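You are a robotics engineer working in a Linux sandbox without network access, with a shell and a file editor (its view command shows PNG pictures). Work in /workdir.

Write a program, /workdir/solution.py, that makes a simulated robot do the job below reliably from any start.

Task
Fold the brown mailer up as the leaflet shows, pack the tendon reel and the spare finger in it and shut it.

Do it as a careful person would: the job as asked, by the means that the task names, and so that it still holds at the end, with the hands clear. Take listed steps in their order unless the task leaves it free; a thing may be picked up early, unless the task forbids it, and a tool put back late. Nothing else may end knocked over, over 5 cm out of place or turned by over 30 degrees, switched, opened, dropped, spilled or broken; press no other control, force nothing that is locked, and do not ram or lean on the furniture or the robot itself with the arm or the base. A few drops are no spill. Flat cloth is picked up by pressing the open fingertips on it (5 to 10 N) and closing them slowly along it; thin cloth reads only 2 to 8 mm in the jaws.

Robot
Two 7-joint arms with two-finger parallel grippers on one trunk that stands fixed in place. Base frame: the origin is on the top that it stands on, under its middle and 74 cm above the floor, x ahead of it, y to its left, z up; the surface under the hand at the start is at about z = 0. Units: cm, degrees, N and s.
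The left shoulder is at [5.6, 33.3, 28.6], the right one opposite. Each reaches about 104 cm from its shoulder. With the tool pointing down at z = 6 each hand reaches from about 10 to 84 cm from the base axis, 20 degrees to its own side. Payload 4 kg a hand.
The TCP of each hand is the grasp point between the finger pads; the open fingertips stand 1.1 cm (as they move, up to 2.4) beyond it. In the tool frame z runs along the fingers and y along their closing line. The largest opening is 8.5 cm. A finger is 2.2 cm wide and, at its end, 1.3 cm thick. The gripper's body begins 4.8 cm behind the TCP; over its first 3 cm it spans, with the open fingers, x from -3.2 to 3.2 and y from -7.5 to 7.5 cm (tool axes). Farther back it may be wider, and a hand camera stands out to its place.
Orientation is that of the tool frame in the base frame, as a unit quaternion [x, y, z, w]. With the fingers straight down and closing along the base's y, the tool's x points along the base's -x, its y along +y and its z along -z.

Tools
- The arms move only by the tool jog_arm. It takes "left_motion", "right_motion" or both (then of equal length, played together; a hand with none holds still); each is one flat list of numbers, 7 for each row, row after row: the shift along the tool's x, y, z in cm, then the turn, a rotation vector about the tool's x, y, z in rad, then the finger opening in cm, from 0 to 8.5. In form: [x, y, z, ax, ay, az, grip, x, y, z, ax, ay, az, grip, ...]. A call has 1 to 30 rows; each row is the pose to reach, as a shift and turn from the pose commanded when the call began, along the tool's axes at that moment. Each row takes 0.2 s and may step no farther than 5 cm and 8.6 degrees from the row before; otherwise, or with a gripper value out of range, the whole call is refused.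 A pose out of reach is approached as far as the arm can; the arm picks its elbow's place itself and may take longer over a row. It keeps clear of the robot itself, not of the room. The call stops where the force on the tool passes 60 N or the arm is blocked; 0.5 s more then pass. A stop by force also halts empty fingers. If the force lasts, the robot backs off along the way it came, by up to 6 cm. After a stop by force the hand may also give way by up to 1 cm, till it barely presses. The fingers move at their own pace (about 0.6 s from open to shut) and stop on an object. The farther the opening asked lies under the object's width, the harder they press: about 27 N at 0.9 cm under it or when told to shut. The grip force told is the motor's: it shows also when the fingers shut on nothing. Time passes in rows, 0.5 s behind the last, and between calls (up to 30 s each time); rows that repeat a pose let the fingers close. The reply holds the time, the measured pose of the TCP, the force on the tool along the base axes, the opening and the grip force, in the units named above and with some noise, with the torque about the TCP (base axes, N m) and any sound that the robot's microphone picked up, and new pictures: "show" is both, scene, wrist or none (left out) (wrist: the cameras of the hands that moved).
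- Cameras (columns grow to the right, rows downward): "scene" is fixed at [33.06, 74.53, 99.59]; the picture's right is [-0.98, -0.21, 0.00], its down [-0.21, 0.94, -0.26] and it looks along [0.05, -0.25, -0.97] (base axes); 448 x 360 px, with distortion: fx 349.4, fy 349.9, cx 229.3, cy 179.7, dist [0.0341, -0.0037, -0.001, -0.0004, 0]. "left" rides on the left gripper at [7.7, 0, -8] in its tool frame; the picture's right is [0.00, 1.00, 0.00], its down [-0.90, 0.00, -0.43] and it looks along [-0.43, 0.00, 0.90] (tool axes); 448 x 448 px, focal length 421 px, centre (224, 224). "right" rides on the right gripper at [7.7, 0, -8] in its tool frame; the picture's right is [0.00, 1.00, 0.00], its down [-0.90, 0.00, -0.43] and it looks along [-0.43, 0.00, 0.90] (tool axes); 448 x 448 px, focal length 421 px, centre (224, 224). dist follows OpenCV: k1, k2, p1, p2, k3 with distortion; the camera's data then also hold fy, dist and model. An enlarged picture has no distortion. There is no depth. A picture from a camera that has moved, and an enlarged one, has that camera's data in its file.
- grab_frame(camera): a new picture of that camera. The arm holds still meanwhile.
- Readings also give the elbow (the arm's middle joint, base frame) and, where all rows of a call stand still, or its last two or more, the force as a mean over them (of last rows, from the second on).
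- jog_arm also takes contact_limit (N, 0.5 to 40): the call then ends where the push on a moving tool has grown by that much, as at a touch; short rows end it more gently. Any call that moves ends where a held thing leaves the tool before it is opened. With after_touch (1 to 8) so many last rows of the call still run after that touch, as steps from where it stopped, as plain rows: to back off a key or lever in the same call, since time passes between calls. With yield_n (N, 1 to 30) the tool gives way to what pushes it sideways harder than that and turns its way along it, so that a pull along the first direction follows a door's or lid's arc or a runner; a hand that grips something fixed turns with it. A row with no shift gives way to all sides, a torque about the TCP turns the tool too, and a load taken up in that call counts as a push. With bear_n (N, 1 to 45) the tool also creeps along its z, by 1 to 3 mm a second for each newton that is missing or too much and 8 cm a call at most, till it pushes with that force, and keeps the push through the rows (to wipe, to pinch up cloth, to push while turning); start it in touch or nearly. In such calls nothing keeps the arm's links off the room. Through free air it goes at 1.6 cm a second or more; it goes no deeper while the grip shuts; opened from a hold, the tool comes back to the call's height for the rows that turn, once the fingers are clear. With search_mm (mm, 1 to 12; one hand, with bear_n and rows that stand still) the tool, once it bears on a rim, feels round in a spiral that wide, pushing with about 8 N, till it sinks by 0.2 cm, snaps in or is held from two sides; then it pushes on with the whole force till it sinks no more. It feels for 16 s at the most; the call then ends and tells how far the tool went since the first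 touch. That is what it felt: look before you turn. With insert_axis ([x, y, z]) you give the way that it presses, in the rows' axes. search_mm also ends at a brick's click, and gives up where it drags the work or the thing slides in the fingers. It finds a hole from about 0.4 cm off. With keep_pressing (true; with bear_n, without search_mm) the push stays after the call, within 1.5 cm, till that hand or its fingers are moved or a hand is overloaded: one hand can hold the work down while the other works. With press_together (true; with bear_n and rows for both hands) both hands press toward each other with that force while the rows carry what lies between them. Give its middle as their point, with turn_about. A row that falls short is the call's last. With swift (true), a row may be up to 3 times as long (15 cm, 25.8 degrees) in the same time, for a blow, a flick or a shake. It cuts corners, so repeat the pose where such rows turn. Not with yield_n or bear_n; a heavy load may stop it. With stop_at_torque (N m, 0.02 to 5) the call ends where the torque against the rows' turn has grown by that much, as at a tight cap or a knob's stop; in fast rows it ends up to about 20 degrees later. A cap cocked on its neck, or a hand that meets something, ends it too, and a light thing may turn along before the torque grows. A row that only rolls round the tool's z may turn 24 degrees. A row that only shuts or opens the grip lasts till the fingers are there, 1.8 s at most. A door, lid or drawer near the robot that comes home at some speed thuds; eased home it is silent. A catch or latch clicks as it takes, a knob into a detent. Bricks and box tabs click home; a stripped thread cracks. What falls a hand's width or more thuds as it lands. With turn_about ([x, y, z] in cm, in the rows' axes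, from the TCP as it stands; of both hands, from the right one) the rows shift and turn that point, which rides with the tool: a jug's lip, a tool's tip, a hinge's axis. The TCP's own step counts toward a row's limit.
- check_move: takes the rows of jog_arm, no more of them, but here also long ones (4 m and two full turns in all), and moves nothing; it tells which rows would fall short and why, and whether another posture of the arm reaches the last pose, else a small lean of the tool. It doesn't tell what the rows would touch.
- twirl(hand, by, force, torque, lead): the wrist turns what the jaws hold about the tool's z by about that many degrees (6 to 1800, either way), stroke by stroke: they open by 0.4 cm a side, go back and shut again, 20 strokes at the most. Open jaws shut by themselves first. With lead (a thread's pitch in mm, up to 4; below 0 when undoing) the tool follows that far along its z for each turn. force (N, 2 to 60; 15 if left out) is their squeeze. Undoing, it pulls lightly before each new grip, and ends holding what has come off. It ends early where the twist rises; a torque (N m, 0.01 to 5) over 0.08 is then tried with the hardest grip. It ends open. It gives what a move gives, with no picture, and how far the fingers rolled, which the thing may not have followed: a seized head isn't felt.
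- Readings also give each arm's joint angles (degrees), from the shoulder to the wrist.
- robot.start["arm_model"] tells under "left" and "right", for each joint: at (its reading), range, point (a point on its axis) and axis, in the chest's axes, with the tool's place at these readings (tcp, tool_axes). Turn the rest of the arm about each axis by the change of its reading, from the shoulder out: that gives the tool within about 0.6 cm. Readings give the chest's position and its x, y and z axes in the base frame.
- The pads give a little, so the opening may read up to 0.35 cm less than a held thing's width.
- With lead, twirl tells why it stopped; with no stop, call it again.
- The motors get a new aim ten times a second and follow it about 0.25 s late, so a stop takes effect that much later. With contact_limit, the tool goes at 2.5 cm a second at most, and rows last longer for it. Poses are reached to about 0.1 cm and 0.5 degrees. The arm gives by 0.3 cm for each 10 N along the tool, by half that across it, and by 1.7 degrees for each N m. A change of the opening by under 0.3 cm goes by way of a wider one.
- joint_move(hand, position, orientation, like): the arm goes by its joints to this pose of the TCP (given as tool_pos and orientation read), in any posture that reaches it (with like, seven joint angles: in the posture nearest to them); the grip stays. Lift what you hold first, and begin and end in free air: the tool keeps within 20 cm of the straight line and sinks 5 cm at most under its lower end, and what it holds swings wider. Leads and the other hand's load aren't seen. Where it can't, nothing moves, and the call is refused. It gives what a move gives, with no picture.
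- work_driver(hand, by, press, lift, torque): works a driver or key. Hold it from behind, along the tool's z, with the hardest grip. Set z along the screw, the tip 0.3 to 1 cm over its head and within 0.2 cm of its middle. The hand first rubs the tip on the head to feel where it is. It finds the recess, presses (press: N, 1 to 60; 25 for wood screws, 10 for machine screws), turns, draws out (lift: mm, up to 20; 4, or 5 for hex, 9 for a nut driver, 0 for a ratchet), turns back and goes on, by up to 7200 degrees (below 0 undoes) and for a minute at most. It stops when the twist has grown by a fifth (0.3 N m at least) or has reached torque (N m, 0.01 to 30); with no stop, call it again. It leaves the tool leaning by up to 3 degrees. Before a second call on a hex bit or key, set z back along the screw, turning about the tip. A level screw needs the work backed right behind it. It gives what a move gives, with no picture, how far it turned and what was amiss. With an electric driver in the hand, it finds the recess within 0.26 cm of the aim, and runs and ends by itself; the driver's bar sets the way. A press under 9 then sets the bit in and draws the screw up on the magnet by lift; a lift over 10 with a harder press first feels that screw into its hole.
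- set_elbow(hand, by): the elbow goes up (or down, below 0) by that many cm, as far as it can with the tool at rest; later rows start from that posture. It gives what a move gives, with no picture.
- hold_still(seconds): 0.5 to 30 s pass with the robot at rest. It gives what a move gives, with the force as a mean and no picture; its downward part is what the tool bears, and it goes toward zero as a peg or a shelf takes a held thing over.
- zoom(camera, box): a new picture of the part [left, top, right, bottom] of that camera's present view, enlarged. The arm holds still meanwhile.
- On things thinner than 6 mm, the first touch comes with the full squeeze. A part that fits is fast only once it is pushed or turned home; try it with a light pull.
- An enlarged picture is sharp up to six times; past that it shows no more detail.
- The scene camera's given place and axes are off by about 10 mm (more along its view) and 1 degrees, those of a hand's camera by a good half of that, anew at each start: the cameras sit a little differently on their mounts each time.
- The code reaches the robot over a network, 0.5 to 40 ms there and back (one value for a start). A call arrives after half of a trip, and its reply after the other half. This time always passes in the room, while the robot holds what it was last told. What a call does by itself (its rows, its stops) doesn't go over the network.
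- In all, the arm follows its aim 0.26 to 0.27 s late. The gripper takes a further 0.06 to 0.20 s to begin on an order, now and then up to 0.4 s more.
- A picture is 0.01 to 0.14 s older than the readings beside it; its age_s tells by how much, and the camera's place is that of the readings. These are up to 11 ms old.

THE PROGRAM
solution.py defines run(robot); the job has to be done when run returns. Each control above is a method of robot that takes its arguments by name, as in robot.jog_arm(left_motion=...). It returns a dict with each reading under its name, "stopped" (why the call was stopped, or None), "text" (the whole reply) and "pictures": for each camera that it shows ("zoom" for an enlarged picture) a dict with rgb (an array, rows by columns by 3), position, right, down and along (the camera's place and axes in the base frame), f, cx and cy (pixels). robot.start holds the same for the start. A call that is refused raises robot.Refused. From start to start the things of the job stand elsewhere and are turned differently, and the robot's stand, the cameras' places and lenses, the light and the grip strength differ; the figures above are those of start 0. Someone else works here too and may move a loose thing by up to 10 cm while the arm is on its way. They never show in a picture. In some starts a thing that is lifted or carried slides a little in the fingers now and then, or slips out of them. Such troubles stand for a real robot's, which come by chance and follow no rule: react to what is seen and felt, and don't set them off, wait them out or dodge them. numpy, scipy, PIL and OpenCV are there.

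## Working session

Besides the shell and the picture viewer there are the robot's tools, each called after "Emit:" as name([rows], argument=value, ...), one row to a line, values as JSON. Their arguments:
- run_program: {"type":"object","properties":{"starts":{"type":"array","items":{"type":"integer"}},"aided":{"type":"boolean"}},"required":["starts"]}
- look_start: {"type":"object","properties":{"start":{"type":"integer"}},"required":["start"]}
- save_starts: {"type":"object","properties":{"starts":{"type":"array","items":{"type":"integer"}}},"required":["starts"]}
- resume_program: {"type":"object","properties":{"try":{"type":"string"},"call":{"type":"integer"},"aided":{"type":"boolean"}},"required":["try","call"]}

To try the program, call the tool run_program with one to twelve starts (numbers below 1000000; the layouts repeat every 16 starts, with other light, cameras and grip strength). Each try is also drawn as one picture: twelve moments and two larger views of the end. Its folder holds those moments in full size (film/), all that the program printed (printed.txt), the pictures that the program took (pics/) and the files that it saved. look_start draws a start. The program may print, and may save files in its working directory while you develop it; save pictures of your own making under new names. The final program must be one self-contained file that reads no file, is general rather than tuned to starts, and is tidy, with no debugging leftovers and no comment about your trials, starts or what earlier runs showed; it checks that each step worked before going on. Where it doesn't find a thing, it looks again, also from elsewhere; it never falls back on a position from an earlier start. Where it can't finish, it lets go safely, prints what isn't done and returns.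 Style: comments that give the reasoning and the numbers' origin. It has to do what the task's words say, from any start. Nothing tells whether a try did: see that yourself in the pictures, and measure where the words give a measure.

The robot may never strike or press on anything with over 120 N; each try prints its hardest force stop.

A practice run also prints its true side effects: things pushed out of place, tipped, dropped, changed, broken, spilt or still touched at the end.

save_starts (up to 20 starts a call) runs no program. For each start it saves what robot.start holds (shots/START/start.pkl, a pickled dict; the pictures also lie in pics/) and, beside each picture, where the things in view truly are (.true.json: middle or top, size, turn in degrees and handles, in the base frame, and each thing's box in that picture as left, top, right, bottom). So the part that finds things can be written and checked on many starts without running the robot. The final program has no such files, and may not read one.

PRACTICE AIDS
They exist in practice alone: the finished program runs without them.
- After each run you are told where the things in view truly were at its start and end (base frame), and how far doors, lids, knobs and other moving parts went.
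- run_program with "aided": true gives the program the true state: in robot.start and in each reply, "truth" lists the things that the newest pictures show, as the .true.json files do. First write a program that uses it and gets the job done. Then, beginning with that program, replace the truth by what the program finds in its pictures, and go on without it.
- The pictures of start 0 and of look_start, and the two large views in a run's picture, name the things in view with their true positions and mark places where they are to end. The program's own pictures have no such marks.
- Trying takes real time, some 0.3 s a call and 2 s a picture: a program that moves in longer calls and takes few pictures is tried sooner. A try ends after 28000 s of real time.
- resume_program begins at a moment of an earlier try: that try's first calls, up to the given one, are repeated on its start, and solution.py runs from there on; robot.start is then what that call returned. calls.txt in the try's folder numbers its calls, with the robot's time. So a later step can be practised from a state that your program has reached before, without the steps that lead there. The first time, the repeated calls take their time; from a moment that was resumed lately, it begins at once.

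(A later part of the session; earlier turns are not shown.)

```bash
cd /workdir; cat src/a_core.py src/b_strokes.py
```

```text
"""Fold the brown mailer as its leaflet shows, pack the reel and the spare finger, and shut it.

One hand holds the card while the other bends one crease at a time.  Every bend is a stroke
written in the mailer's own frame; a small planner picks the hand, its lean and the hold, and
slides the card to a better place on the table when nothing fits where it lies.
Units: cm, degrees, N, s.
"""
import contextlib
import functools
import itertools
import time
from collections import namedtuple

import cv2
import numpy as np
from scipy import ndimage, sparse, spatial
from scipy.sparse.csgraph import dijkstra
from scipy.spatial.transform import Rotation

X, Y, Z = SAME = np.eye(3)
HANDS = ('left', 'right')
OTHER = {'left': 'right', 'right': 'left'}
SIGN = {'left': -1, 'right': 1}          # of the mailer's sides, along its own X


class Trouble(Exception):
    """A step cannot be done or did not work."""


class Stuck(Trouble):
    """An arm cannot go on the way it was sent, though nothing has been touched."""


# ---------------------------------------------------------------------------- small geometry

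def norm(v):
    return np.sqrt(np.einsum('...i,...i', v, v))


def unit(v):
    return np.asarray(v, float) / norm(v)[..., None]


@functools.lru_cache(maxsize=256)
def _cross_matrices(*axis):
    x, y, z = unit(axis)
    cross = np.array([[0, -z, y], [z, 0, -x], [-y, x, 0]])
    return cross, cross @ cross


def rot(axis, degrees):
    """Rotation matrices about one axis; degrees may be an array."""
    cross, square = _cross_matrices(*axis)
    a = np.radians(degrees)[..., None, None]
    return SAME + np.sin(a) * cross + (1 - np.cos(a)) * square


def apply(R, v):
    return np.einsum('...ij,...j->...i', R, v)


def rotvec(R):
    return Rotation.from_matrix(R).as_rotvec()


def wrap(degrees):
    return (np.asarray(degrees) + 180) % 360 - 180


def heading(v):
    return np.degrees(np.arctan2(v[..., 1], v[..., 0]))


def ramp(x, start, end):
    """0 before start, 1 after end, linear between."""
    return float(np.clip((x - start) / (end - start), 0, 1))


def upright(yaw):
    """The tool pointing straight down, its x (the camera's side) towards this heading."""
    return rot(Z, yaw) @ np.diag([1., -1., -1.])


def leaned(R, towards, degrees):
    """The tool R with its wrist leaned towards a level direction."""
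    return rot((-towards[1], towards[0], 0), degrees) @ R


def lean_of(R):
    return np.degrees(np.arccos(np.clip(-R[..., 2, 2], -1, 1)))


def to_world(site, points):
    """Mailer frame to base frame; a site is the mailer's (x, y, yaw)."""
    (x, y, yaw), (u, v, w) = (np.moveaxis(np.asarray(part, float), -1, 0) for part in (site, points))
    cos, sin = np.cos(np.radians(yaw)), np.sin(np.radians(yaw))
    return np.stack(np.broadcast_arrays(x + cos * u - sin * v, y + sin * u + cos * v, w), -1)


# ---------------------------------------------------------------------------- the card
# Mailer frame: origin under the middle of the base, +Y towards the lid, +X to its right.
# The outline and the creases were measured in rectified close-ups of the flat blank.

CARD = 0.24                               # thickness; the creases lie at half of it
HALF_X, HALF_Y, HEIGHT = 8.7, 5.1, 6.05   # creases round the base, and the walls' height
LID, TUCK, WING_X, EAR_X = 10.0, 5.5, 7.75, 8.4
SIDE_END = 21.25                          # free edge of an inner wall in the flat blank
Panel = namedtuple('Panel', 'parent crease out outline')   # out: from the crease, when flat


def _panels():
    def both(half):
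        return np.array(half + [(-x, y) for x, y in half[::-1]])

    panels = {
        'base': Panel(None, -5.1, -Y, both([(8.7, -5.1), (8.7, 5.1)])),    # it can rock on its back crease
        'front wall': Panel('base', 5.1, -Y, both([(8.4, -11.15), (8.4, -5.1)])),
        'back wall': Panel('base', 5.1, Y, both([(8.4, 5.1), (8.4, 11.15)])),
        'lid': Panel('back wall', 11.15, Y, both([(7.75, 11.15), (7.75, 21.15)])),
        'tuck flap': Panel('lid', 21.15, Y, both([(7.3, 21.15), (7.3, 24.4), (6.65, 26.0), (5.0, 26.65)])),
    }
    ear = np.array([(8.4, 5.4), (13.15, 5.4), (13.15, 9.4), (10.7, 10.9), (8.4, 11.0)])
    wing = np.array([(7.75, 11.4), (8.6, 11.5), (10.7, 12.9), (13.0, 15.6), (13.0, 18.8), (7.75, 20.6)])
    for side, s in SIGN.items():
        for name, parent, crease, outline in (
                ('front ear', 'front wall', EAR_X, ear * [1, -1]),
                ('back ear', 'back wall', EAR_X, ear),
                ('lid wing', 'lid', WING_X, wing),
                ('outer wall', 'base', 8.7, [(8.7, -5.2), (14.75, -5.2), (14.75, 5.2), (8.7, 5.2)]),
                ('wall top', f'{side} outer wall', 14.75, [(14.75, -4.9), (15.35, -4.9), (15.35, 4.9), (14.75, 4.9)]),
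                ('inner wall', f'{side} wall top', 15.35, [(15.35, -4.85), (21.25, -4.65), (21.25, 4.65), (15.35, 4.85)])):
            panels[f'{side} {name}'] = Panel(parent, crease, s * X, np.array(outline) * [s, 1])
    return panels


PANELS = _panels()


def along_outline(outline, spacing):
    """Points round a closed polygon, about so far apart."""
    ends = np.roll(outline, -1, 0)
    return np.concatenate([np.linspace(a, b, int(np.ceil(norm(b - a) / spacing)), endpoint=False)
                           for a, b in zip(outline, ends)])


def within(outline, points, margin=0.):
    contour = outline.astype('f4')
    return np.array([cv2.pointPolygonTest(contour, (float(x), float(y)), True) > margin for x, y in points], bool)


def spread_over(outline):
    """Rim and face of a panel as points, closer together than the hand's thinnest link (1.3)."""
    low, high = outline.min(0), outline.max(0)
    grid = np.mgrid[low[0]:high[0]:1.1, low[1]:high[1]:1.1].reshape(2, -1).T
    return np.concatenate([along_outline(outline, 0.8), grid[within(outline, grid, 0.4)]])


DOTS = {name: spread_over(panel.outline) for name, panel in PANELS.items()}


def _lineage(name):
    return (*_lineage(PANELS[name].parent), name) if name else ()


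LINEAGE = {name: _lineage(name) for name in PANELS}              # the creases between the table and a panel


@functools.lru_cache(maxsize=4096)
def _placement(name, *angles):
    if name is None:
        return SAME, np.zeros(3)
    parent, crease, out, _ = PANELS[name]
    (R, t), turn = _placement(parent, *angles[:-1]), rot((out[1], -out[0], 0), angles[-1])
    pivot = out * crease + Z * CARD / 2
    return R @ turn, R @ (pivot - turn @ pivot) + t


def placement(name, folds):
    """(R, t) that take a panel from the flat blank to where these fold angles put it."""
    return _placement(name, *(float(folds.get(crease, 0)) for crease in LINEAGE[name]))


def on_panel(name, flat, folds, level=CARD / 2):
    """Where points of the flat blank are; level 0 is the outer face and CARD the inner one."""
    R, t = placement(name, folds)
    flat = np.asarray(flat, float)
    return flat @ R[:, :2].T + R[:, 2] * level + t


def raised_dots(folds, names=PANELS):
    """Points of the card that stand above the table, in the mailer frame."""
    dots = np.concatenate([on_panel(name, DOTS[name], folds) for name in names])
    return np.concatenate([dots[dots[:, 2] > 0.5], [[0, 0, -99]]])


# ---------------------------------------------------------------------------- hand and arm
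# Sizes in the tool frame, from side views of the gripper and from touching the table with it.

PAD_X, PAD_Y = 1.1, 0.72                  # half width and thickness of a fingertip
OPEN = 8.5
Pose = namedtuple('Pose', 'p R grip')


def tip_z(grip):
    """How far the fingertips stand beyond the TCP; they swing back as they open."""
    return np.interp(grip, [0, 2, 4, 6, 8.5], [2.4, 2.43, 2.25, 1.87, 1.09])


@functools.lru_cache(maxsize=256)
def hand_boxes(grip):
    """The hand as boxes (x0, x1, |y|0, |y|1, z0, z1); the first two are the finger's end."""
    t, h = tip_z(grip), grip / 2
    return np.array([
        (-1.1, 1.1, h, h + 0.72, t - 3.7, t),                    # pad
        (-0.8, 0.8, h + 0.6, h + 1.4, t - 3.6, t - 0.55),        # back of the finger
        (-1.95, 1.95, h + 0.1, h + 1.7, t - 4.8, t - 3.3),       # its joint
        (-0.8, 0.8, h + 1.4, h + 3.1, t - 5.7, t - 4.1),         # its lever
        (-1.95, 1.95, h * 0.7, h + 1.3, -6.5, t - 4.6),          # inner link
        (-1.3, 1.3, 6.0, 7.45, -6.5, -2.9),                      # outer link: stays out when shut
        (-1.95, 1.95, -1, 2.8, -6.5, -4.8),                      # palm
        (-1.95, 1.95, -1, 7.0, -9.7, -6.3),
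        (-5.3, 0, -1, 1.6, -12.5, -8.3),                         # plug
        (-4.0, 4.0, -1, 4.0, -31, -9.5),                         # body and wrist
        (4.0, 10.6, -1, 1.6, -13, -8.0),                         # hand camera
        (3.0, 8.4, -1, 4.9, -17.5, -13.8)], 'f4')                # the wrist's own camera housing


def hand_gap(pose, dots, parts=slice(None)):
    """Least distance, axis by axis, from some parts of the hand to a set of points; 3 cm at most."""
    q = (pose.R.T @ dots.T - (pose.p @ pose.R)[:, None]).astype('f4')
    q[1] = abs(q[1])
    q = q[:, None, (abs(q[0] - 2.6) < 11) & (q[1] < 10.5) & (q[2] < 5.5)]
    b = hand_boxes(pose.grip)[parts].T[:, :, None]
    return float(np.maximum(b[0::2] - q, q - b[1::2]).max(0).min(initial=3))


def lowest_link(pose):
    """Height of the hand's lowest point other than the fingers' ends."""
    b = hand_boxes(pose.grip)[2:]
    x, y, z = pose.R[2]
    return pose.p[2] + ((b[:, :2] * x).min(1) - b[:, 3] * abs(y) + (b[:, 4:] * z).min(1)).min()


# The same hand as balls (x, y, z, radius) for the rougher tests against the room and the other arm.
BALLS = np.array([(0, s * y, z, r) for s in (1, -1)
                  for y, z, r in ((0.6, 1.0, 1.3), (1.2, -2.0, 2.2), (6.7, -4.0, 1.5), (5.8, -7.6, 2.4))]
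                 + [(0, 0, -7, 3.4), (-0.6, 0, -11.5, 5.0), (8.5, 0, -10.2, 2.6), (6, 2.6, -15.6, 2.9),
                    (6, -2.6, -15.6, 2.9), (0, 0, -18, 4.5), (0, 0, -24.5, 4.9), (0, 0, -31, 6.0)])
BALL_SPREAD = np.zeros(len(BALLS))
BALL_SPREAD[[0, 1, 4, 5]] = 0.5, 0.5, -0.5, -0.5                 # the fingers' balls move with the opening
LINK_RADII = np.array([5.3] * 10)
ARM_RADII = np.concatenate([BALLS[:, 3], LINK_RADII])

# The arm, from robot.start['arm_model']: shoulder, upper arm, forearm, wrist centre to TCP.
SHOULDER = {'left': np.array([6, 33, 28.58]), 'right': np.array([6, -33, 28.58])}
UPPER_ARM, FOREARM, WRIST = 42.08, 31.43, 30.95


def hand_balls(p, R, grip):
    fixed = (R.reshape(-1, 3) @ BALLS[:, :3].T).reshape(*R.shape[:-1], len(BALLS))
    spread = R[..., 1:2] * np.asarray(grip)[..., None, None] * BALL_SPREAD
    return np.swapaxes(p[..., None] + fixed + spread, -1, -2)


def posture(hand, p, R):
    """Elbow, wrist and ease of the arm with its elbow up, as the robot carries it.

    Ease is the least margin to a joint's limit, in cm or in steps of 3 to 5 degrees; it is
    negative where the pose should not be asked for.
    """
    axis = R[..., 2]
    wrist = p - WRIST * axis
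    span = norm(wrist - SHOULDER[hand])
    towards = (wrist - SHOULDER[hand]) / span[..., None]
    level = norm(towards[..., :2]) + 1e-9
    cosine = np.clip((UPPER_ARM ** 2 + span ** 2 - FOREARM ** 2) / (2 * UPPER_ARM * span), -1, 1)
    up = (Z - towards * towards[..., 2:]) / level[..., None]
    elbow = SHOULDER[hand] + UPPER_ARM * (towards * cosine[..., None] + up * np.sqrt(1 - cosine ** 2)[..., None])
    fore = np.einsum('...i,...ij->...j', unit(wrist - elbow), R)     # the forearm in tool axes
    bend = np.degrees(np.arccos(np.clip(fore[..., 2], -1, 1)))       # joint 6
    roll = heading(fore)                                             # joint 7
    sideways = (towards[..., 0] * axis[..., 1] - towards[..., 1] * axis[..., 0]) / level
    under = (unit(wrist - elbow) * up).sum(-1) * (axis * towards).sum(-1) \
        - (unit(wrist - elbow) * towards).sum(-1) * (axis * up).sum(-1)
    twist = np.degrees(np.arctan2(abs(sideways), under))             # joint 5
    ease = np.minimum.reduce([71.5 - span, span - 25.5, span * level - 12,
                              (113 - bend) / 3, (bend - 14) / 3, (160 - abs(roll)) / 4, (110 - twist) / 5,
                              (165 - abs(heading(towards))) / 5])
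    return elbow, wrist, ease


def arm_balls(hand, p, R, grip, elbow=None):
    """Centres of the balls of hand, forearm and upper arm (ARM_RADII), and the arm's ease."""
    usual, wrist, ease = posture(hand, p, R)
    elbow = (usual if elbow is None else elbow)[..., None, :]
    fore = elbow + (wrist[..., None, :] - elbow) * np.linspace(0, 0.8, 5)[:, None]
    upper = SHOULDER[hand] + (elbow - SHOULDER[hand]) * np.linspace(0.17, 0.83, 5)[:, None]
    return np.concatenate([hand_balls(p, R, grip), fore, upper], -2), ease


def balls_gap(a, a_radii, b, b_radii):
    """Least gap between two sets of balls; leading axes broadcast."""
    squared = (a ** 2).sum(-1)[..., :, None] + (b ** 2).sum(-1)[..., None, :] - 2 * a @ np.swapaxes(b, -1, -2)
    return (np.sqrt(np.maximum(squared, 0)) - a_radii[:, None] - b_radii).min((-1, -2))


# ---------------------------------------------------------------------------- holds
# The blank weighs a quarter of a newton, so the second hand has to hold it for every bend.
# Two fingertips set apart keep it from pivoting.

Hold = namedtuple('Hold', 'kind side pose hover')


def backed_off(pose, by):
    return pose._replace(p=pose.p - pose.R[:, 2] * by)


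def swivelled(pose, pivot, turn):
    return Pose(pivot + turn @ (pose.p - pivot), turn @ pose.R, pose.grip)


def press(kind, side, spot, yaw, lean, grip):
    """Both fingertips on a spot of the card; the tool leans about the line through them."""
    R = upright(yaw)
    R = leaned(R, R[:, 0], lean)
    tip = np.array(spot, float) + Z * PAD_X * abs(np.sin(np.radians(lean)))
    pose = Pose(tip - R[:, 2] * tip_z(grip), R, grip)
    return Hold(kind, side, pose, pose._replace(p=pose.p + Z * 2.5 - R[:, 2] * 2.5))


ERECT = {'back wall': 85, 'front wall': 88, 'lid': -43}     # how the box stands once its sides are locked


def on_lid_end(folds, x, camera, depth, grip=0):
    """The jaws round the tuck flap, in line with it, so deep from its free edge."""
    R = leaned(upright(camera), Y, 90 - folds['back wall'] - folds['lid'] - folds.get('tuck flap', 0))
    return Pose(on_panel('tuck flap', (x, 21.15 + TUCK - depth), folds) - R[:, 2] * tip_z(0), R, grip)


def _holds():
    holds = []
    leans = (-38, -20, 0, 20, 35)
    # One tip on the base, behind the reach of the overbent front wall, yet far enough from the
    # back crease that lifting the wall (3 N) cannot prise the base up.
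    for x, angle, turn, lean in itertools.product((-6.5, 0, 6.5), range(0, 181, 30), (-90, 90), leans):
        spot = np.array([x, 2.0, CARD]) + rot(Z, angle) @ X * 3.5
        if abs(spot[0]) <= 6.6:
            holds.append(press('base', None, spot, angle + turn, lean, 6.3))
    for side, s in SIGN.items():
< truncated lines 350-653 >
... return Pose(pad - R[:, 2] * (tip_z(width) - 0.6), R, width)


def pack_stroke(item, folds, camera, lean):
    pose = grasp(item, camera, lean)
    return [(pose._replace(p=pose.p + (*item.place, height)), folds) for height in (10, 7.5, 4.5, OVER_FLOOR)]


def wing_stroke(name, folds, yaw, outward, forward):
    """Lift a wing's edge on the flank of the shut fingers, then lay it flat on the lid with their tip."""
    out, furthest, rest = PANELS[name].out, 175, 92
    R = leaned(leaned(upright(yaw), out, outward), -Y, forward)
    shaft = -R[:, 2] @ placement('lid', folds)[0]                 # towards the wrist, in the lid's axes
    flush = np.degrees(np.arctan2(shaft[2], shaft @ out))         # the wing's angle when it lies along the fingers

    def at(angle, pressing=True):
        now, level = {**folds, name: angle}, {**folds, name: max(angle, flush)}
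        edge = [on_panel(name, (out[0] * 13, 17.2), state) for state in (now, level)]
        pose = pushing(name, (out[0] * (13 - 1.6), 17.2 - 1.6 * shaft[1]), level, R)
        return pose._replace(p=pose.p + edge[0] - edge[1]), {**folds, name: angle if pressing else max(angle, rest)}

    below = at(-14)[0]
    easing = [at(angle, False) for angle in range(furthest - 15, rest - 20, -15)]
    return ([(below._replace(p=below.p + out * 3 + Z), folds), (below, folds)]
            + [at(angle) for angle in [*range(0, furthest, 10)] + [furthest] * 12]
            + easing + [(backed_off(easing[-1][0], 5), easing[-1][1])])


def tuck_stroke(folds, x, camera):
    """Take the tuck flap in the jaws and turn it up, no further than square.

    What it has left of its spring presses on the front wall and is what keeps the lid shut.
    No hold is needed: the leaning lid passes the moment on to the table.
    """
    furthest, rest = 100, 48

    def at(angle, grip=0, depth=3.):
        now = {**folds, 'tuck flap': angle}
        return on_lid_end(now, x, camera, depth, grip), now

    path = [at(0, OPEN, depth) for depth in (-3, 3)] + [at(0, grip) for grip in (6, 4, 2, 0, 0, 0, 0)]
    path += [at(angle) for angle in [*range(6, furthest, 6)] + [furthest] * 4 + [*range(furthest - 7, rest, -7)]]
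    return path + [at(rest, grip) for grip in (2, 4, 6, 6)] + [at(rest, 6, -3)]


def shut_stroke(folds, x, camera, sideways):
    """Bring the lid over with one fingertip while the other keeps the tuck flap bent.

    The flap's edge only clears the front wall when it is bent to 106 degrees, more than it keeps
    by itself.  Lid and flap form a roof, and the half open jaws come down on its two slopes.
    """
    loose, first = folds['tuck flap'], folds['back wall'] + folds['lid'] - 90

    def at(tilt, tuck, lean, behind=1.2, grip=OPEN):
        """The lid leans forward by `tilt`, the hand back by `lean`; the rear tip is so far `behind` the ridge."""
        wall = np.interp(tilt, [first, -25], [folds['back wall'], 91])
        now = {**folds, 'back wall': wall, 'lid': 90 + tilt - wall, 'tuck flap': tuck}
        R = leaned(leaned(upright(camera), X, sideways), Y, lean)
        corner = R @ [-PAD_X * np.sign(round(R[2, 0], 3)), np.sign(R[1, 1]) * grip / 2, tip_z(grip)]
        return Pose(on_panel('lid', (x, 21.15 - behind), now, 0) - corner, R, grip), now

    def roof(tilt, tuck, lean, down):
        """The front tip is so far down the flap; the rule of sines gives the rest."""
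        front, rear, ridge = np.sin(np.radians([tilt + tuck - 90 + lean, 90 - tilt - lean, tuck]))
        return at(tilt, tuck, lean, down * front / rear, down * ridge / rear + 0.1)

    start = at(first, loose, 46)[0]
    start = start._replace(p=start.p + Y * 1.5 - Z)
    path = [(backed_off(start, 7), folds), (start, folds)]
    path += [at(tilt, loose, np.interp(tilt, [first, 22], [46, 38])) for tilt in range(first, 22, 7)]
    path += [at(22, loose, 38, grip=grip) for grip in (7, 5.5, 4.7, 4.7)]
    knots = np.array([(24, loose, 32, 3.6), (32, 62, 18, 3.6), (39, 76, 8, 3.6), (45, 90, 0, 3.6), (49, 102, 0, 3.6), (52, 111, 0, 3.5),
                      (58, 111, 0, 2.9), (64, 110, 0, 2.35), (70, 104, 0, 1.8)])
    path += [roof(*row) for a, b in zip(knots, knots[1:]) for row in np.linspace(a, b, 3, endpoint=False)]
    path += [at(tilt, 100, 0, 5.25, grip) for tilt, grip in ((70, 5.1), (72, 5.3), (74, 5.6), (76, 5.9), (77, 6.2), (78, 6.5), (79, 6.8), (80, 6.8))]
    path += [at(tilt, 90, 0, 5.25, 6.8) for tilt in (83, 86, 88, 90, 91, 91, 91, 91)]
    return path + [(backed_off(path[-1][0], 5), path[-1][1])]


# ---------------------------------------------------------------------------- steps

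def some(items, count):
    """So many items spread evenly over a list, with both of its ends."""
    return [items[k] for k in np.linspace(0, len(items) - 1, count).round().astype(int)]


def stacked(poses):
    return Pose(*(np.array(part, float) for part in zip(*poses)))


# What each kind of step is called, and the least angles that it has to leave for the next ones to work.
GOALS = {'wall': lambda name: (f'raise the {name}', {name: 57} if name == 'front wall' else {name: 33, 'lid': -20}),
         'upright': lambda name: ('set the back wall upright', {name: 78, 'lid': -70}),
         'ear': lambda name: (f'fold in the {name}', {name: 72}),
         'side': lambda side: (f'raise the {side} side', {f'{side} outer wall': 28}),
         'roll': lambda side: (f'roll in and lock the {side} side', {f'{side} outer wall': STANDS}),
         'seat': lambda side: (f'press the {side} tab home', {f'{side} outer wall': STANDS}),
         'pack': lambda item: (f'pack the {item.name}', {}),
         'wing': lambda name: (f'bend the {name}', {name: 82}),
         'tuck': lambda name: (f'bend the {name}', {name: 35}),
         'shut': lambda name: ('shut the lid', {name: 82, 'tuck flap': 78})}


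class Step:
    """One bend, with all the strokes and holds that keep clear of the card and of each other."""

    def __init__(self, kind, subject, folds, touched, make, choices, may_hold):
        self.kind, self.subject, self.before = kind, subject, folds
        self.title, self.goal = GOALS[kind](subject)
        self.touched, self.make, self.choices, self.may_hold = touched, make, list(choices), may_hold
        self.after = self.bent = make(*self.choices[0])[-1][1]    # bent: by the stroke alone
        self.strokes, self.tried = None, []                       # tried: (hand, number of its stroke)
        self.barred = []                                          # sites where the hands found no way to it
        self.limit = dict.fromkeys(HANDS, 3.)                     # on the margin that a hand has with each stroke

    def outcomes(self, folds):
        """All the shapes that a try may have left."""
        if self.kind in ('side', 'roll', 'seat'):
            sprung = itertools.product(range(1, 64, 4), range(1, 125, 8))
            return [side_folds(self.subject, folds, *state) for state in [*sprung, *[(90, 180)] * (self.kind != 'side')]]
        spans = {'back wall': range(1, 110, 4), 'lid': range(-65, 98 if self.kind == 'shut' else 45, 4), 'tuck flap': range(1, 110, 6)}
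        angles = itertools.product(*(spans.get(name, range(-62, 130, 3)) for name in self.goal))
        return [{**folds, **dict(zip(self.goal, these))} for these in angles]

    def again(self, seen):
        """The same step, from the shape that a try has left."""
        step = self.remake({**self.before, **{name: round(seen[name]) for name in self.touched if name in seen}})
        step.remake, step.after, step.tried, step.barred = self.remake, self.after, self.tried, self.barred
        return step

    def prepare(self):
        if self.strokes is not None:
            return self
        states = [folds for _, folds in self.make(*self.choices[0])]
        keys = sorted({0, 1, *some(range(2, len(states)), 22)})
        others = [name for name in PANELS if name not in self.touched]
        dots = {k: (raised_dots(states[k], self.touched), raised_dots(states[k], others)) for k in keys}
        self.strokes, room = [], []
        for choice in self.choices:
            stroke = [pose for pose, _ in self.make(*choice)]
            gap = min(hand_gap(stroke[0]._replace(p=p), dots[0][1]) for p in np.linspace(stroke[0].p, stroke[1].p, 4))
            for k in keys:
                # The links may graze the flap that is being pushed; it gives way.
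                gap = min(gap, hand_gap(stroke[k], dots[k][0], slice(2, None)) + 0.6,
                          hand_gap(stroke[k], dots[k][1]), lowest_link(stroke[k]) - CARD)
                if gap < 0.3:
                    break
            else:
                self.strokes.append(stroke)
                room.append(gap)
        self.stroke_room = np.array(room)
        self.keys = stacked([stacked([stroke[0], *some(stroke[1:], 7)]) for stroke in self.strokes])

        if not self.may_hold:
            self.holds, self.apart, self.twist = [None], np.full((len(room), 1), 9.), np.zeros((len(room), 1))
            return self

        swept = np.concatenate([part for k in keys for part in dots[k]])
        self.holds, room = [], []
        for hold in filter(self.may_hold, HOLDS):
            gripped = {'pinch': ['front wall'], 'lid': ['lid', 'tuck flap'], 'rim': [f'{hold.side} {part}' for part in SIDE_PARTS]}.get(hold.kind, [])
            rest = np.concatenate([raised_dots(states[k], set(PANELS) - set(gripped)) for k in keys]) if gripped else swept
            opened = hold.pose._replace(grip=hold.hover.grip)
            gap = min(hand_gap(opened, np.concatenate(dots[0]), slice(2, None)), hand_gap(hold.pose, rest) + (0.5 if hold.kind == 'rim' else 0.2),
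                      hand_gap(hold.hover, np.concatenate(dots[0])), lowest_link(hold.pose) - CARD)
            if gap >= 0.3:
                self.holds.append(hold)
                room.append(gap)
        self.hold_room = np.array(room)
        self.hold_poses = stacked([hold.pose for hold in self.holds])
        self.hovers = stacked([hold.hover for hold in self.holds])
        holder = hand_balls(*self.hold_poses)[:, None]
        radii = BALLS[:, 3] + 1.0 * (BALLS[:, 2] < -20)           # the robot keeps its wrists further apart
        self.apart = np.array([balls_gap(hand_balls(*stacked(some(stroke, 16))), radii, holder, radii).min(1)
                               for stroke in self.strokes])
        waiting = hand_balls(*stacked([stroke[0] for stroke in self.strokes]))[:, None]
        self.apart = np.minimum(self.apart, balls_gap(waiting, radii, hand_balls(*self.hovers), radii))
        # A push that passes the holder at a distance twists the card under it; it slips near 130 N cm.
        self.twist = np.zeros_like(self.apart)
        if self.kind == 'wall':
            tips = [poses.p + poses.R[..., 2] * 2 for poses in (stacked([stroke[2] for stroke in self.strokes]), self.hold_poses)]
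            self.twist = abs(tips[0][:, None, 0] - tips[1][:, 0]) * LIFTS[self.subject].push
            self.apart = np.minimum(self.apart, (105 - self.twist) / 10)
        return self


def wall_step(name, folds):
    front = name == 'front wall'
    choices = itertools.product((-5.5, -2.6, 2.6, 5.5) if front else (-3.8, 3.8), (-90, 90), (0, -14, 14, -28, 28), (0, 10))
    touched = [name] if front else [name, 'lid', 'tuck flap']
    return Step('wall', name, folds, touched, lambda *choice: wall_stroke(name, folds, *choice), choices,
                lambda hold: hold.kind == ('base' if front else 'flap'))


def upright_step(folds):
    choices = itertools.product((-4, 0, 4), (0, 180), (0, -12, 12))
    return Step('upright', 'back wall', folds, ['back wall', 'lid', 'tuck flap'], lambda *choice: upright_stroke(folds, *choice),
                choices, lambda hold: hold.kind == 'flap')


def ear_step(side, end, folds):
    name = f'{side} {end} ear'
    if end == 'front':
        choices = [(yaw, [(0, *lean)] * 5) for yaw in range(0, 360, 30) for lean in itertools.product((0, 18, 34), (-15, 0, 15))]
    else:
        choices = [(yaw, [(0, *first), (-10, 48, 5), (-33, 24 + last / 2, -5), (-58, 9 + last, -13), (turn, last, -20)])
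                   for yaw in (-20, -8, 4, 160, 172, 184) for first in ((52, 6), (48, 15)) for last in (3, 17, 30) for turn in (-70, -88)]
    return Step('ear', name, folds, [name], lambda *choice: ear_stroke(name, folds, *choice), choices,
                lambda hold: hold.kind == 'pinch')


def side_step(side, kind, folds):
    touched = [f'{side} {part}' for part in SIDE_PARTS]
    if folds.get(f'{side} outer wall', 0) > STANDS:
        choices = itertools.product(range(0, 360, 90), (0, -15, 15, -30))
        return Step('seat', side, folds, touched, lambda *choice: seat_stroke(side, folds, *choice), choices, None)
    choices = itertools.product((-2.4, 2.4) if kind == 'side' else (-1.2, 0, 1.2), (-90, 90), (0, -12, 12, -24, -36))
    stroke = side_stroke if kind == 'side' else roll_stroke
    return Step(kind, side, folds, touched, lambda *choice: stroke(side, folds, *choice), choices,
                lambda hold: hold.kind == 'pinch')


def pack_step(item, folds):
    choices = itertools.product((item.camera, item.camera + 180), (0, -15, 15, -30, 30))
    return Step('pack', item, folds, ['front wall'], lambda *choice: pack_stroke(item, folds, *choice), choices, None)


def wing_step(side, folds):
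    name = f'{side} lid wing'
    choices = itertools.product(range(0, 360, 30), (25, 36, 47), (-10, 8, 26))
    return Step('wing', name, folds, [name], lambda *choice: wing_stroke(name, folds, *choice), choices,
                lambda hold: hold.kind == 'lid')


def tuck_step(folds):
    choices = itertools.product((-2.5, 0, 2.5), (0, 180))
    return Step('tuck', 'tuck flap', folds, ['tuck flap'], lambda *choice: tuck_stroke(folds, *choice), choices, None)


def shut_step(folds):
    choices = itertools.product((-2.5, 0, 2.5), (0, 180), (0, -10, 10, -20, 20))
    return Step('shut', 'lid', folds, ['lid', 'tuck flap', 'front wall'], lambda *choice: shut_stroke(folds, *choice),
                choices, lambda hold: hold.kind == 'rim')


def leaflet_steps():
    """The bends in the leaflet's order, with the packing as soon as the box stands."""
    steps = []

    def add(make, *arguments):
        steps.append(make(*arguments, steps[-1].after if steps else {}))
        steps[-1].remake = functools.partial(make, *arguments)

    add(wall_step, 'front wall')
    add(wall_step, 'back wall')
    add(upright_step)
    steps[-1].after = {**steps[-1].after, 'front wall': 90}       # from here on it is held upright
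    for side, end in itertools.product(SIGN, ('back', 'front')):
        add(ear_step, side, end)
    for side, kind in itertools.product(('right', 'left'), ('side', 'roll')):
        add(side_step, side, kind)
    steps[-1].after = {**steps[-1].after, **ERECT}
    for item in (REEL, FINGER):
        add(pack_step, item)
    for side in SIGN:
        add(wing_step, side)
    add(tuck_step)
    add(shut_step)
    return steps
```

```bash
cd /workdir; sed -n 20,325p src/b_strokes.py
```

```text
    R = leaned(R, R[:, 0], lean)
    tip = np.array(spot, float) + Z * PAD_X * abs(np.sin(np.radians(lean)))
    pose = Pose(tip - R[:, 2] * tip_z(grip), R, grip)
    return Hold(kind, side, pose, pose._replace(p=pose.p + Z * 2.5 - R[:, 2] * 2.5))


ERECT = {'back wall': 85, 'front wall': 88, 'lid': -43}     # how the box stands once its sides are locked


def on_lid_end(folds, x, camera, depth, grip=0):
    """The jaws round the tuck flap, in line with it, so deep from its free edge."""
    R = leaned(upright(camera), Y, 90 - folds['back wall'] - folds['lid'] - folds.get('tuck flap', 0))
    return Pose(on_panel('tuck flap', (x, 21.15 + TUCK - depth), folds) - R[:, 2] * tip_z(0), R, grip)


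def _holds():
    holds = []
    leans = (-38, -20, 0, 20, 35)
    # One tip on the base, behind the reach of the overbent front wall, yet far enough from the
    # back crease that lifting the wall (3 N) cannot prise the base up.
    for x, angle, turn, lean in itertools.product((-6.5, 0, 6.5), range(0, 181, 30), (-90, 90), leans):
        spot = np.array([x, 2.0, CARD]) + rot(Z, angle) @ X * 3.5
        if abs(spot[0]) <= 6.6:
            holds.append(press('base', None, spot, angle + turn, lean, 6.3))
    for side, s in SIGN.items():
        for yaw, lean in itertools.product(range(0, 360, 30), leans):
            grip = 5 + 1.8 * np.cos(np.radians(yaw)) ** 2        # the flap is wider than it is long
            holds.append(press('flap', side, (17.7 * s, 0, CARD), yaw, lean, grip))
        for yaw, lean in itertools.product((0, 180), (0, 15, 30, 45)):
            R = leaned(upright(yaw), s * X, lean)
            for x in (2.5, 4, 5.5):                               # beside the thumb notch
                pose = Pose(np.array([x * s, -HALF_Y, 3.0]) - R[:, 2] * tip_z(0), R, 0)
                holds.append(Hold('pinch', side, pose, backed_off(Pose(pose.p - Y * 1.0, R, 5.6), 7)))
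        # On top of a finished side: the tips lie across its outer edge and leave the wing room to pass.
        # Leaned further, they would squeeze the box out sideways.
        for yaw, lean, y in itertools.product((0, 180), (15, 22), (0.5, -1)):
            R = leaned(upright(yaw), s * X, lean)
            slope = R[:, 0] * np.sign(R[0, 0]) * s
            tip = np.array([(HALF_X + CARD / 2) * s, y, HEIGHT + CARD]) + slope * (PAD_X - 0.7)
            pose = Pose(tip - R[:, 2] * tip_z(5.5), R, 5.5)
            holds.append(Hold('rim', side, pose, pose._replace(p=pose.p + Z * 1.5 + s * X * 2.5)))
    for x, camera in itertools.product((-2.5, 0, 2.5), (0, 180)):  # deep enough to hold the lid itself
        holds.append(Hold('lid', None, on_lid_end(ERECT, x, camera, 6.6), on_lid_end(ERECT, x, camera, -0.4, OPEN)))
    return holds


HOLDS = _holds()


# ---------------------------------------------------------------------------- strokes
# A crease gives elastically up to 13 degrees, yields at 1 N cm for each cm of its length, and
# when let go keeps 0.56 of the largest bend.  So a flap that is to stand near 90 degrees is
# bent to about 145.  A stroke is a list of (pose of the tool, fold angles meanwhile).

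KEEPS = 0.5
TIP_CORNERS = np.array([(i * x, j * y, z) for i in (1, -1) for j in (1, -1)
                        for x, y, z in ((PAD_X, PAD_Y, 2.4), (0.8, 1.4, 1.85))])


def low_corner(R, out, grip=0):
    """From the TCP to the lowest point of the fingertips' side that faces against `out`."""
    across = int(np.argmax(abs(out @ R[:, :2])))
    half = np.array([PAD_X, grip / 2 + PAD_Y])
    corner = -half * np.sign(R[2, :2].round(3))
    corner[across] = -half[across] * np.sign(out @ R[:, across])
    return R @ np.append(corner, tip_z(grip))


def pushing(name, flat, folds, R):
    """The shut fingers just touching the outer face of a panel at a point of it."""
    normal = -placement(name, folds)[0][:, 2]
    corners = TIP_CORNERS @ R.T
    height = corners @ normal
    weights = np.exp((height.min() - height) / 0.35)             # hands over smoothly between corners
    offset = weights @ corners / weights.sum()
    return Pose(on_panel(name, flat, folds, 0) - offset + normal * (offset @ normal - height.min()), R, 0)


# A flat flap is started by friction on its free edge.  Long flaps bow under that push; `top` is
# the shape that the first lift ends in, `rest` what the creases keep of it, and `ride` how far
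# above the fingertip the edge then lies.
Lift = namedtuple('Lift', 'panel out reach push top rest ride')
LIFTS = {'front wall': Lift('front wall', -Y, HALF_Y + HEIGHT, 12, {'front wall': 40}, {'front wall': 17}, 1.5),
         'back wall': Lift('tuck flap', Y, HALF_Y + HEIGHT + LID + TUCK, 4.5,
                           {'back wall': 8, 'lid': 37, 'tuck flap': 8}, {'back wall': 0, 'lid': 10, 'tuck flap': 1}, 2.4)}


def swung(lift, folds, inward=0.):
    """From a flat flap's free edge to a point of its outer face, `inward` from that edge."""
    name, reach = lift.panel, lift.reach - inward
    while PANELS[name].crease > reach:
        name = PANELS[name].parent
    return on_panel(name, lift.out[:2] * reach, folds, 0) - lift.out * lift.reach


def first_lift(lift, touching, folds):
    """The poses that start a flat flap: over the table beside its edge, on it, at the edge, and up."""
    beside = touching.p + lift.out * 1.3
    return [(touching._replace(p=p), folds) for p in (beside + Z * 3.5, beside, touching.p, touching.p + swung(lift, lift.top))]


def is_begun(lift, folds):
    """Whether the free edge is high enough to ride on the finger without a first lift."""
    return swung(lift, {**folds, 'base': 0})[2] > lift.ride + 0.7


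def wall_stroke(name, folds, x, camera, sideways, forward):
    """Raise the front or the back wall by its free edge and overbend it.

    A fingertip pressed against the edge takes it along an arc by friction.  Once the flap is
    steep, the tip pushes its face.  The back wall is led by the far end of the lid.  That end
    only stays pressed to the finger while the lid's crease keeps yielding, so its arc spirals in.
    """
    lift, front = LIFTS[name], name == 'front wall'
    R = leaned(leaned(upright(camera), X, sideways), -lift.out, forward)
    touching = Pose(lift.out * lift.reach + X * x - low_corner(R, lift.out), R, 0)
    furthest = 143 if front else 122
    rest = {**folds, **({name: 74} if front else {name: 56, 'lid': 20})}

    def bowed(angle):
        return {name: angle} if front else {name: angle, 'lid': np.interp(angle, [0, 9, 25, 45, 65, 100], [10, 29, 36, 40, 40, 34]),
                                            'tuck flap': np.interp(angle, [0, 9, 50, 70], [1, 6, 6, 2])}

    def at(shape, preload=0.):
        steep = ramp(sum(shape.values()), 80 + forward, 95 + forward)
        p = touching.p + swung(lift, shape, preload * (1 - steep) + lift.ride * steep) + R[:, 2] * lift.ride * (1 - steep)
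        return touching._replace(p=p + Z * 0.2 * steep), {**folds, **shape}

    begun = is_begun(lift, folds)
    first = {part: folds.get(part, 0) for part in lift.rest} if begun else lift.rest
    shapes = map(bowed, np.arange(20, furthest, 7) if front else [1.5, 3, 5, 7, *np.arange(9, furthest, 5)])
    shapes = itertools.dropwhile(lambda shape: swung(lift, shape)[2] < swung(lift, first)[2], shapes)
    path = [at(first, -3.5)] * 4 if begun else first_lift(lift, touching, folds)
    path += [at(first, -1.0)] * 3 + [at(first)]
    path += [at(shape, 0.1 * ramp(shape[name], 65, 40)) for shape in shapes] + [at(bowed(furthest))] * 5
    for angle in np.arange(furthest - 8, 61 if front else 33, -8):
        pose, shape = at(bowed(angle))
        path.append((pose, shape if angle > rest[name] else rest))
    return path + [(pose._replace(p=pose.p + lift.out + Z * 5), rest)]


def upright_stroke(folds, x, camera, sideways):
    """Set the back wall upright and the lid leaning back, out of the hands' way.

    A leaning wall holds its ears too high for the sides to roll over them.  The jaws take the
    tuck flap deep enough to hold the lid as well, and use the lid as a push rod on the wall.
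    """
    R = leaned(upright(camera), X, sideways)
    rest = {**folds, 'back wall': 88, 'lid': -43, 'left back ear': -46, 'right back ear': -46}

    def at(wall, lid, grip=0, further=0.):
        now = {**folds, 'back wall': wall, 'lid': lid}
        along = leaned(R, Y, 90 - wall - lid)
        tip = on_panel('lid', (x, 21.15 + TUCK - 6.6 - further), now)
        return Pose(tip - along[:, 2] * tip_z(0), along, grip), now

    first = folds['back wall'], folds['lid']
    knots = np.array([knot for knot in ((70, 2), (90, -18), (150, -60)) if knot[0] > first[0] + 8])
    path = [at(*first, OPEN, further) for further in (-8, -5, -2.5, 0)] + [at(*first, grip) for grip in (6, 4, 2, 0, 0, 0, 0)]
    path += [at(wall, np.interp(wall, [first[0], *knots[:, 0]], [first[1], *knots[:, 1]])) for wall in range(first[0] + 5, 147, 5)]
    path += [at(*state) for state in ((150, -60), (165, -75), (150, -66), (138, -60), (126, -54), (114, -48), (106, -45))]
    path += [at(106, -45, grip) for grip in (2, 4, 6, OPEN, OPEN)]
    return path + [(at(106, -45, OPEN, further)[0], rest) for further in (-4, -8)]


EAR_KNOTS = (-46, -15, 20, 70, 166)


def ear_stroke(name, folds, yaw, leans):
    """Push an ear round its upright crease with the shut fingers, almost flat against its wall.

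    It then rests square.  One that stuck out would ride up the rising side and lay its wall back.
    `leans` lists the hand's turn and its lean (outwards, away from the box) at EAR_KNOTS.
    """
    out, back = PANELS[name].out, 'back' in name
    away, furthest, rest = (Y if back else -Y), 166, 88

    def at(angle, pressing=True):
        late = ramp(angle, 0, 70)                                 # by then the knuckles have to clear the walls
        flat = (out[0] * (EAR_X + 4.2 - 1.0 * late), away[1] * (HALF_Y + 3.3 + 0.8 * late))
        now = {**folds, name: angle}
        if pressing and back:                                     # the free wall gives a little under the push
            now['back wall'] += 6 * np.cos(np.radians(angle))
        turn, outwards, further = (np.interp(angle, EAR_KNOTS, part) for part in np.transpose(leans))
        lean = out * outwards + away * further
        R = leaned(upright((yaw + turn) * out[0]), lean + 1e-9, norm(lean))
        return pushing(name, flat, now, R), {**now, name: angle if pressing else max(angle, rest)}

    start = min(folds.get(name, 0), 0)
    panel = placement(name, {**folds, name: start})[0]
    behind = at(start, False)[0]
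    behind = behind._replace(p=behind.p - panel[:, 2] * 1.3)
    easing = [at(angle, False) for angle in range(furthest - 14, rest - 20, -14)]
    return ([(behind._replace(p=behind.p + panel @ out * 3 + out + Z), folds), (behind, folds)]
            + [at(angle) for angle in [*range(start, 30, 7), *range(35, furthest, 11)] + [furthest] * 5]
            + easing + [(backed_off(easing[-1][0], 5), easing[-1][1])])


SIDE_PARTS = ('outer wall', 'wall top', 'inner wall', 'front ear', 'back ear')


def side_folds(side, folds, raised, rolled):
    """The outer wall pushes the ears in as it rises.  Of the double crease, the first one yields first."""
    ears = {f'{side} {end} ear': max(folds[f'{side} {end} ear'], raised) for end in ('front', 'back')}
    inner = max(min(0.4 * rolled, 14), rolled - 90)
    return {**folds, **ears, f'{side} outer wall': raised, f'{side} wall top': rolled - inner, f'{side} inner wall': inner}


STANDS = 78                               # an outer wall stays above this angle only if its tab holds it


def locked(folds):
    """The angles of the sides that stand, and of the ears inside them."""
    return {f'{side} {part}': 90 for side in SIGN for part in SIDE_PARTS if folds.get(f'{side} outer wall', 0) > STANDS}


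def astride(R, out, x, y, height, grip):
    """The jaws closing along `out`, with the outer finger's pad at x and the tips at a height."""
    low = low_corner(R, out, grip)
    return Pose(out * (x - grip / 2) + Y * (y - low[1]) + Z * (height - low[2]), R, grip)


def side_point(side, folds, inward=0.):
    """Distance from the middle and height of a point on an inner wall's outer face."""
    point = on_panel(f'{side} inner wall', (SIGN[side] * (SIDE_END - inward), 0), folds, 0)
    return point[0] * SIGN[side], point[2]


SIDE_TILT = 3.5                           # lifts a flat side's edge 1.8 cm off the table


def side_stroke(side, folds, y, camera, lean):
    """Raise a side's outer wall, while the holder tilts the card so that a finger gets below its edge.

    The double crease above the wall is only half as strong as its own, so a push on the free edge
    raises the inner wall instead.  That serves as a handle: the jaws shut on it and pull it up.
    """
    out, R, grip = SIGN[side] * X, leaned(upright(camera), Y, lean), 6.8
    below = 1.2                                                   # the tip, under the edge

    def edge(raised, rolled):
        return side_point(side, side_folds(side, folds, raised, rolled))

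    def at(x, height, opening, raised, rolled):
        return astride(R, out, x, y, height, opening), side_folds(side, folds, raised, rolled)

    def lifting(rolled, away=0., up=0.):
        """At first the hand leans outwards, which keeps its inner finger above the outer wall."""
        x, z = edge(0, rolled)
        pose, now = at(x + away, z + up - below, grip, 0, rolled)
        return swivelled(pose, out * x + Z * z, rot(np.cross(Z, out), 18 * ramp(rolled, 40, 10))), now

    path = [lifting(0, 1.2, 5), lifting(0, 1.2), lifting(0)] + [lifting(rolled, -0.1) for rolled in range(2, 47, 4)]
    (x, z), (shut_x, shut_z) = edge(0, 46), edge(0, 90)
    centre, depth = shut_x - CARD / 2, shut_z - (z - below)
    for share in (0.2, 0.4, 0.6, 0.8, 1, 1, 1, 1):
        opening = grip * (1 - share)
        path.append(at((x - grip / 2) * (1 - share) + centre * share + opening / 2, z - below, opening, 0, 45 + 45 * share))
    for raised in [*range(6, 91, 6), 90, 90, 90]:
        x, z = edge(raised, 90 - raised)
        path.append(at(x - CARD / 2, z - depth, 0, raised, 90 - raised))
    path += [at(x + 0.8 * opening, z - depth, opening, 90 - 6 * opening, 6 * opening) for opening in (1.7, 3.4, 5.1, grip, grip)]
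    return path + [at(x + 0.8 * grip, z + 1.5, grip, 40, 36)]


def roll_stroke(side, folds, y, camera, lean):
    """Roll a raised side's inner wall over the ears and squeeze until its tab clicks home.

    One finger of the half open jaws leads the inner wall over.  By then the other one has come
    down outside the outer wall, and shutting the jaws finishes the fold.
    """
    out, R, grip = SIGN[side] * X, leaned(upright(camera), Y, lean), 4.6

    def leading(raised, rolled, away=0.):
        now = side_folds(side, folds, raised, rolled)
        x, z = side_point(side, now, 2.3)
        slope = np.radians(raised + rolled)
        shoulder = max(0.68 * np.sin(slope) + 0.55 * np.cos(slope), 0) / max(np.sin(slope), 0.5)
        return astride(R, out, x + shoulder + away + PAD_Y + grip, y, z, grip), now

    def squeezing(opening, height, slack, rolled):
        x = HALF_X + CARD / 2 + slack - max(0.84 - opening, 0) / 2
        return astride(R, out, x, y, height, opening), side_folds(side, folds, 90, rolled)

    def shoving(raised, tilt, opening, away=0.):
        """Leaned outwards, which lifts the inner finger, the outer one pushes the outer wall."""
        tip = on_panel(f'{side} outer wall', (SIGN[side] * (HALF_X + 5.2), y), {f'{side} outer wall': raised}, -0.2) + out * away
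        pose = astride(R, out, tip @ out, y, tip[2], opening)
        return swivelled(pose, tip, rot(np.cross(Z, out), tilt)), side_folds(side, folds, raised, bent)

    risen, bent = folds[f'{side} outer wall'], folds[f'{side} wall top'] + folds[f'{side} inner wall']
    if bent < 65:
        path = [leading(40, 36, 2)] + [leading(*state) for state in (
            (40, 36), (45, 38), (50, 40), (54, 44), (58, 49), (62, 55), (65, 62), (68, 69), (70, 76), (72, 83), (74, 90), (75, 97), (77, 103))]
        path += [squeezing(grip, 5.8, 1.2, 96), squeezing(grip, 5.4, 0.6, 100)]
    else:                                                         # rolled before: its inner wall offers no face to push on
        path = [shoving(risen, 32, 7.4, 1.2)] + [shoving(raised, 32, 7.4) for raised in np.linspace(risen, 90, 8)]
        path += [shoving(90, tilt, grip + tilt * 0.08) for tilt in (26, 20, 14, 7, 0)]
    path.insert(0, (backed_off(path[0][0], 4), path[0][1]))
    path += [squeezing(*row) for row in ((grip, 4.7, 0.3, 110), (grip, 4.0, 0.3, 119), (4.2, 3.4, 0.3, 128), (3.4, 3.0, 0.3, 140),
                                         (2.6, 3.0, 0.3, 150), (1.8, 3.0, 0.2, 162), (1.2, 3.0, 0.1, 172), (0.6, 3.0, 0, 180))]
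    # The tab rides on the base until it is over its slot.  The shut jaws slide down towards it and drag it in.
    bottom = 1.7 + abs(lean) / 40
    path += [squeezing(0, height, 0, 180) for height in (3.0, 3.0, *np.linspace(3.0, bottom, 9))]
    opened = squeezing(3.0, bottom + 0.2, 1.08, 180)
    return path + [opened] * 3 + [(backed_off(opened[0], 8), opened[1])]
```

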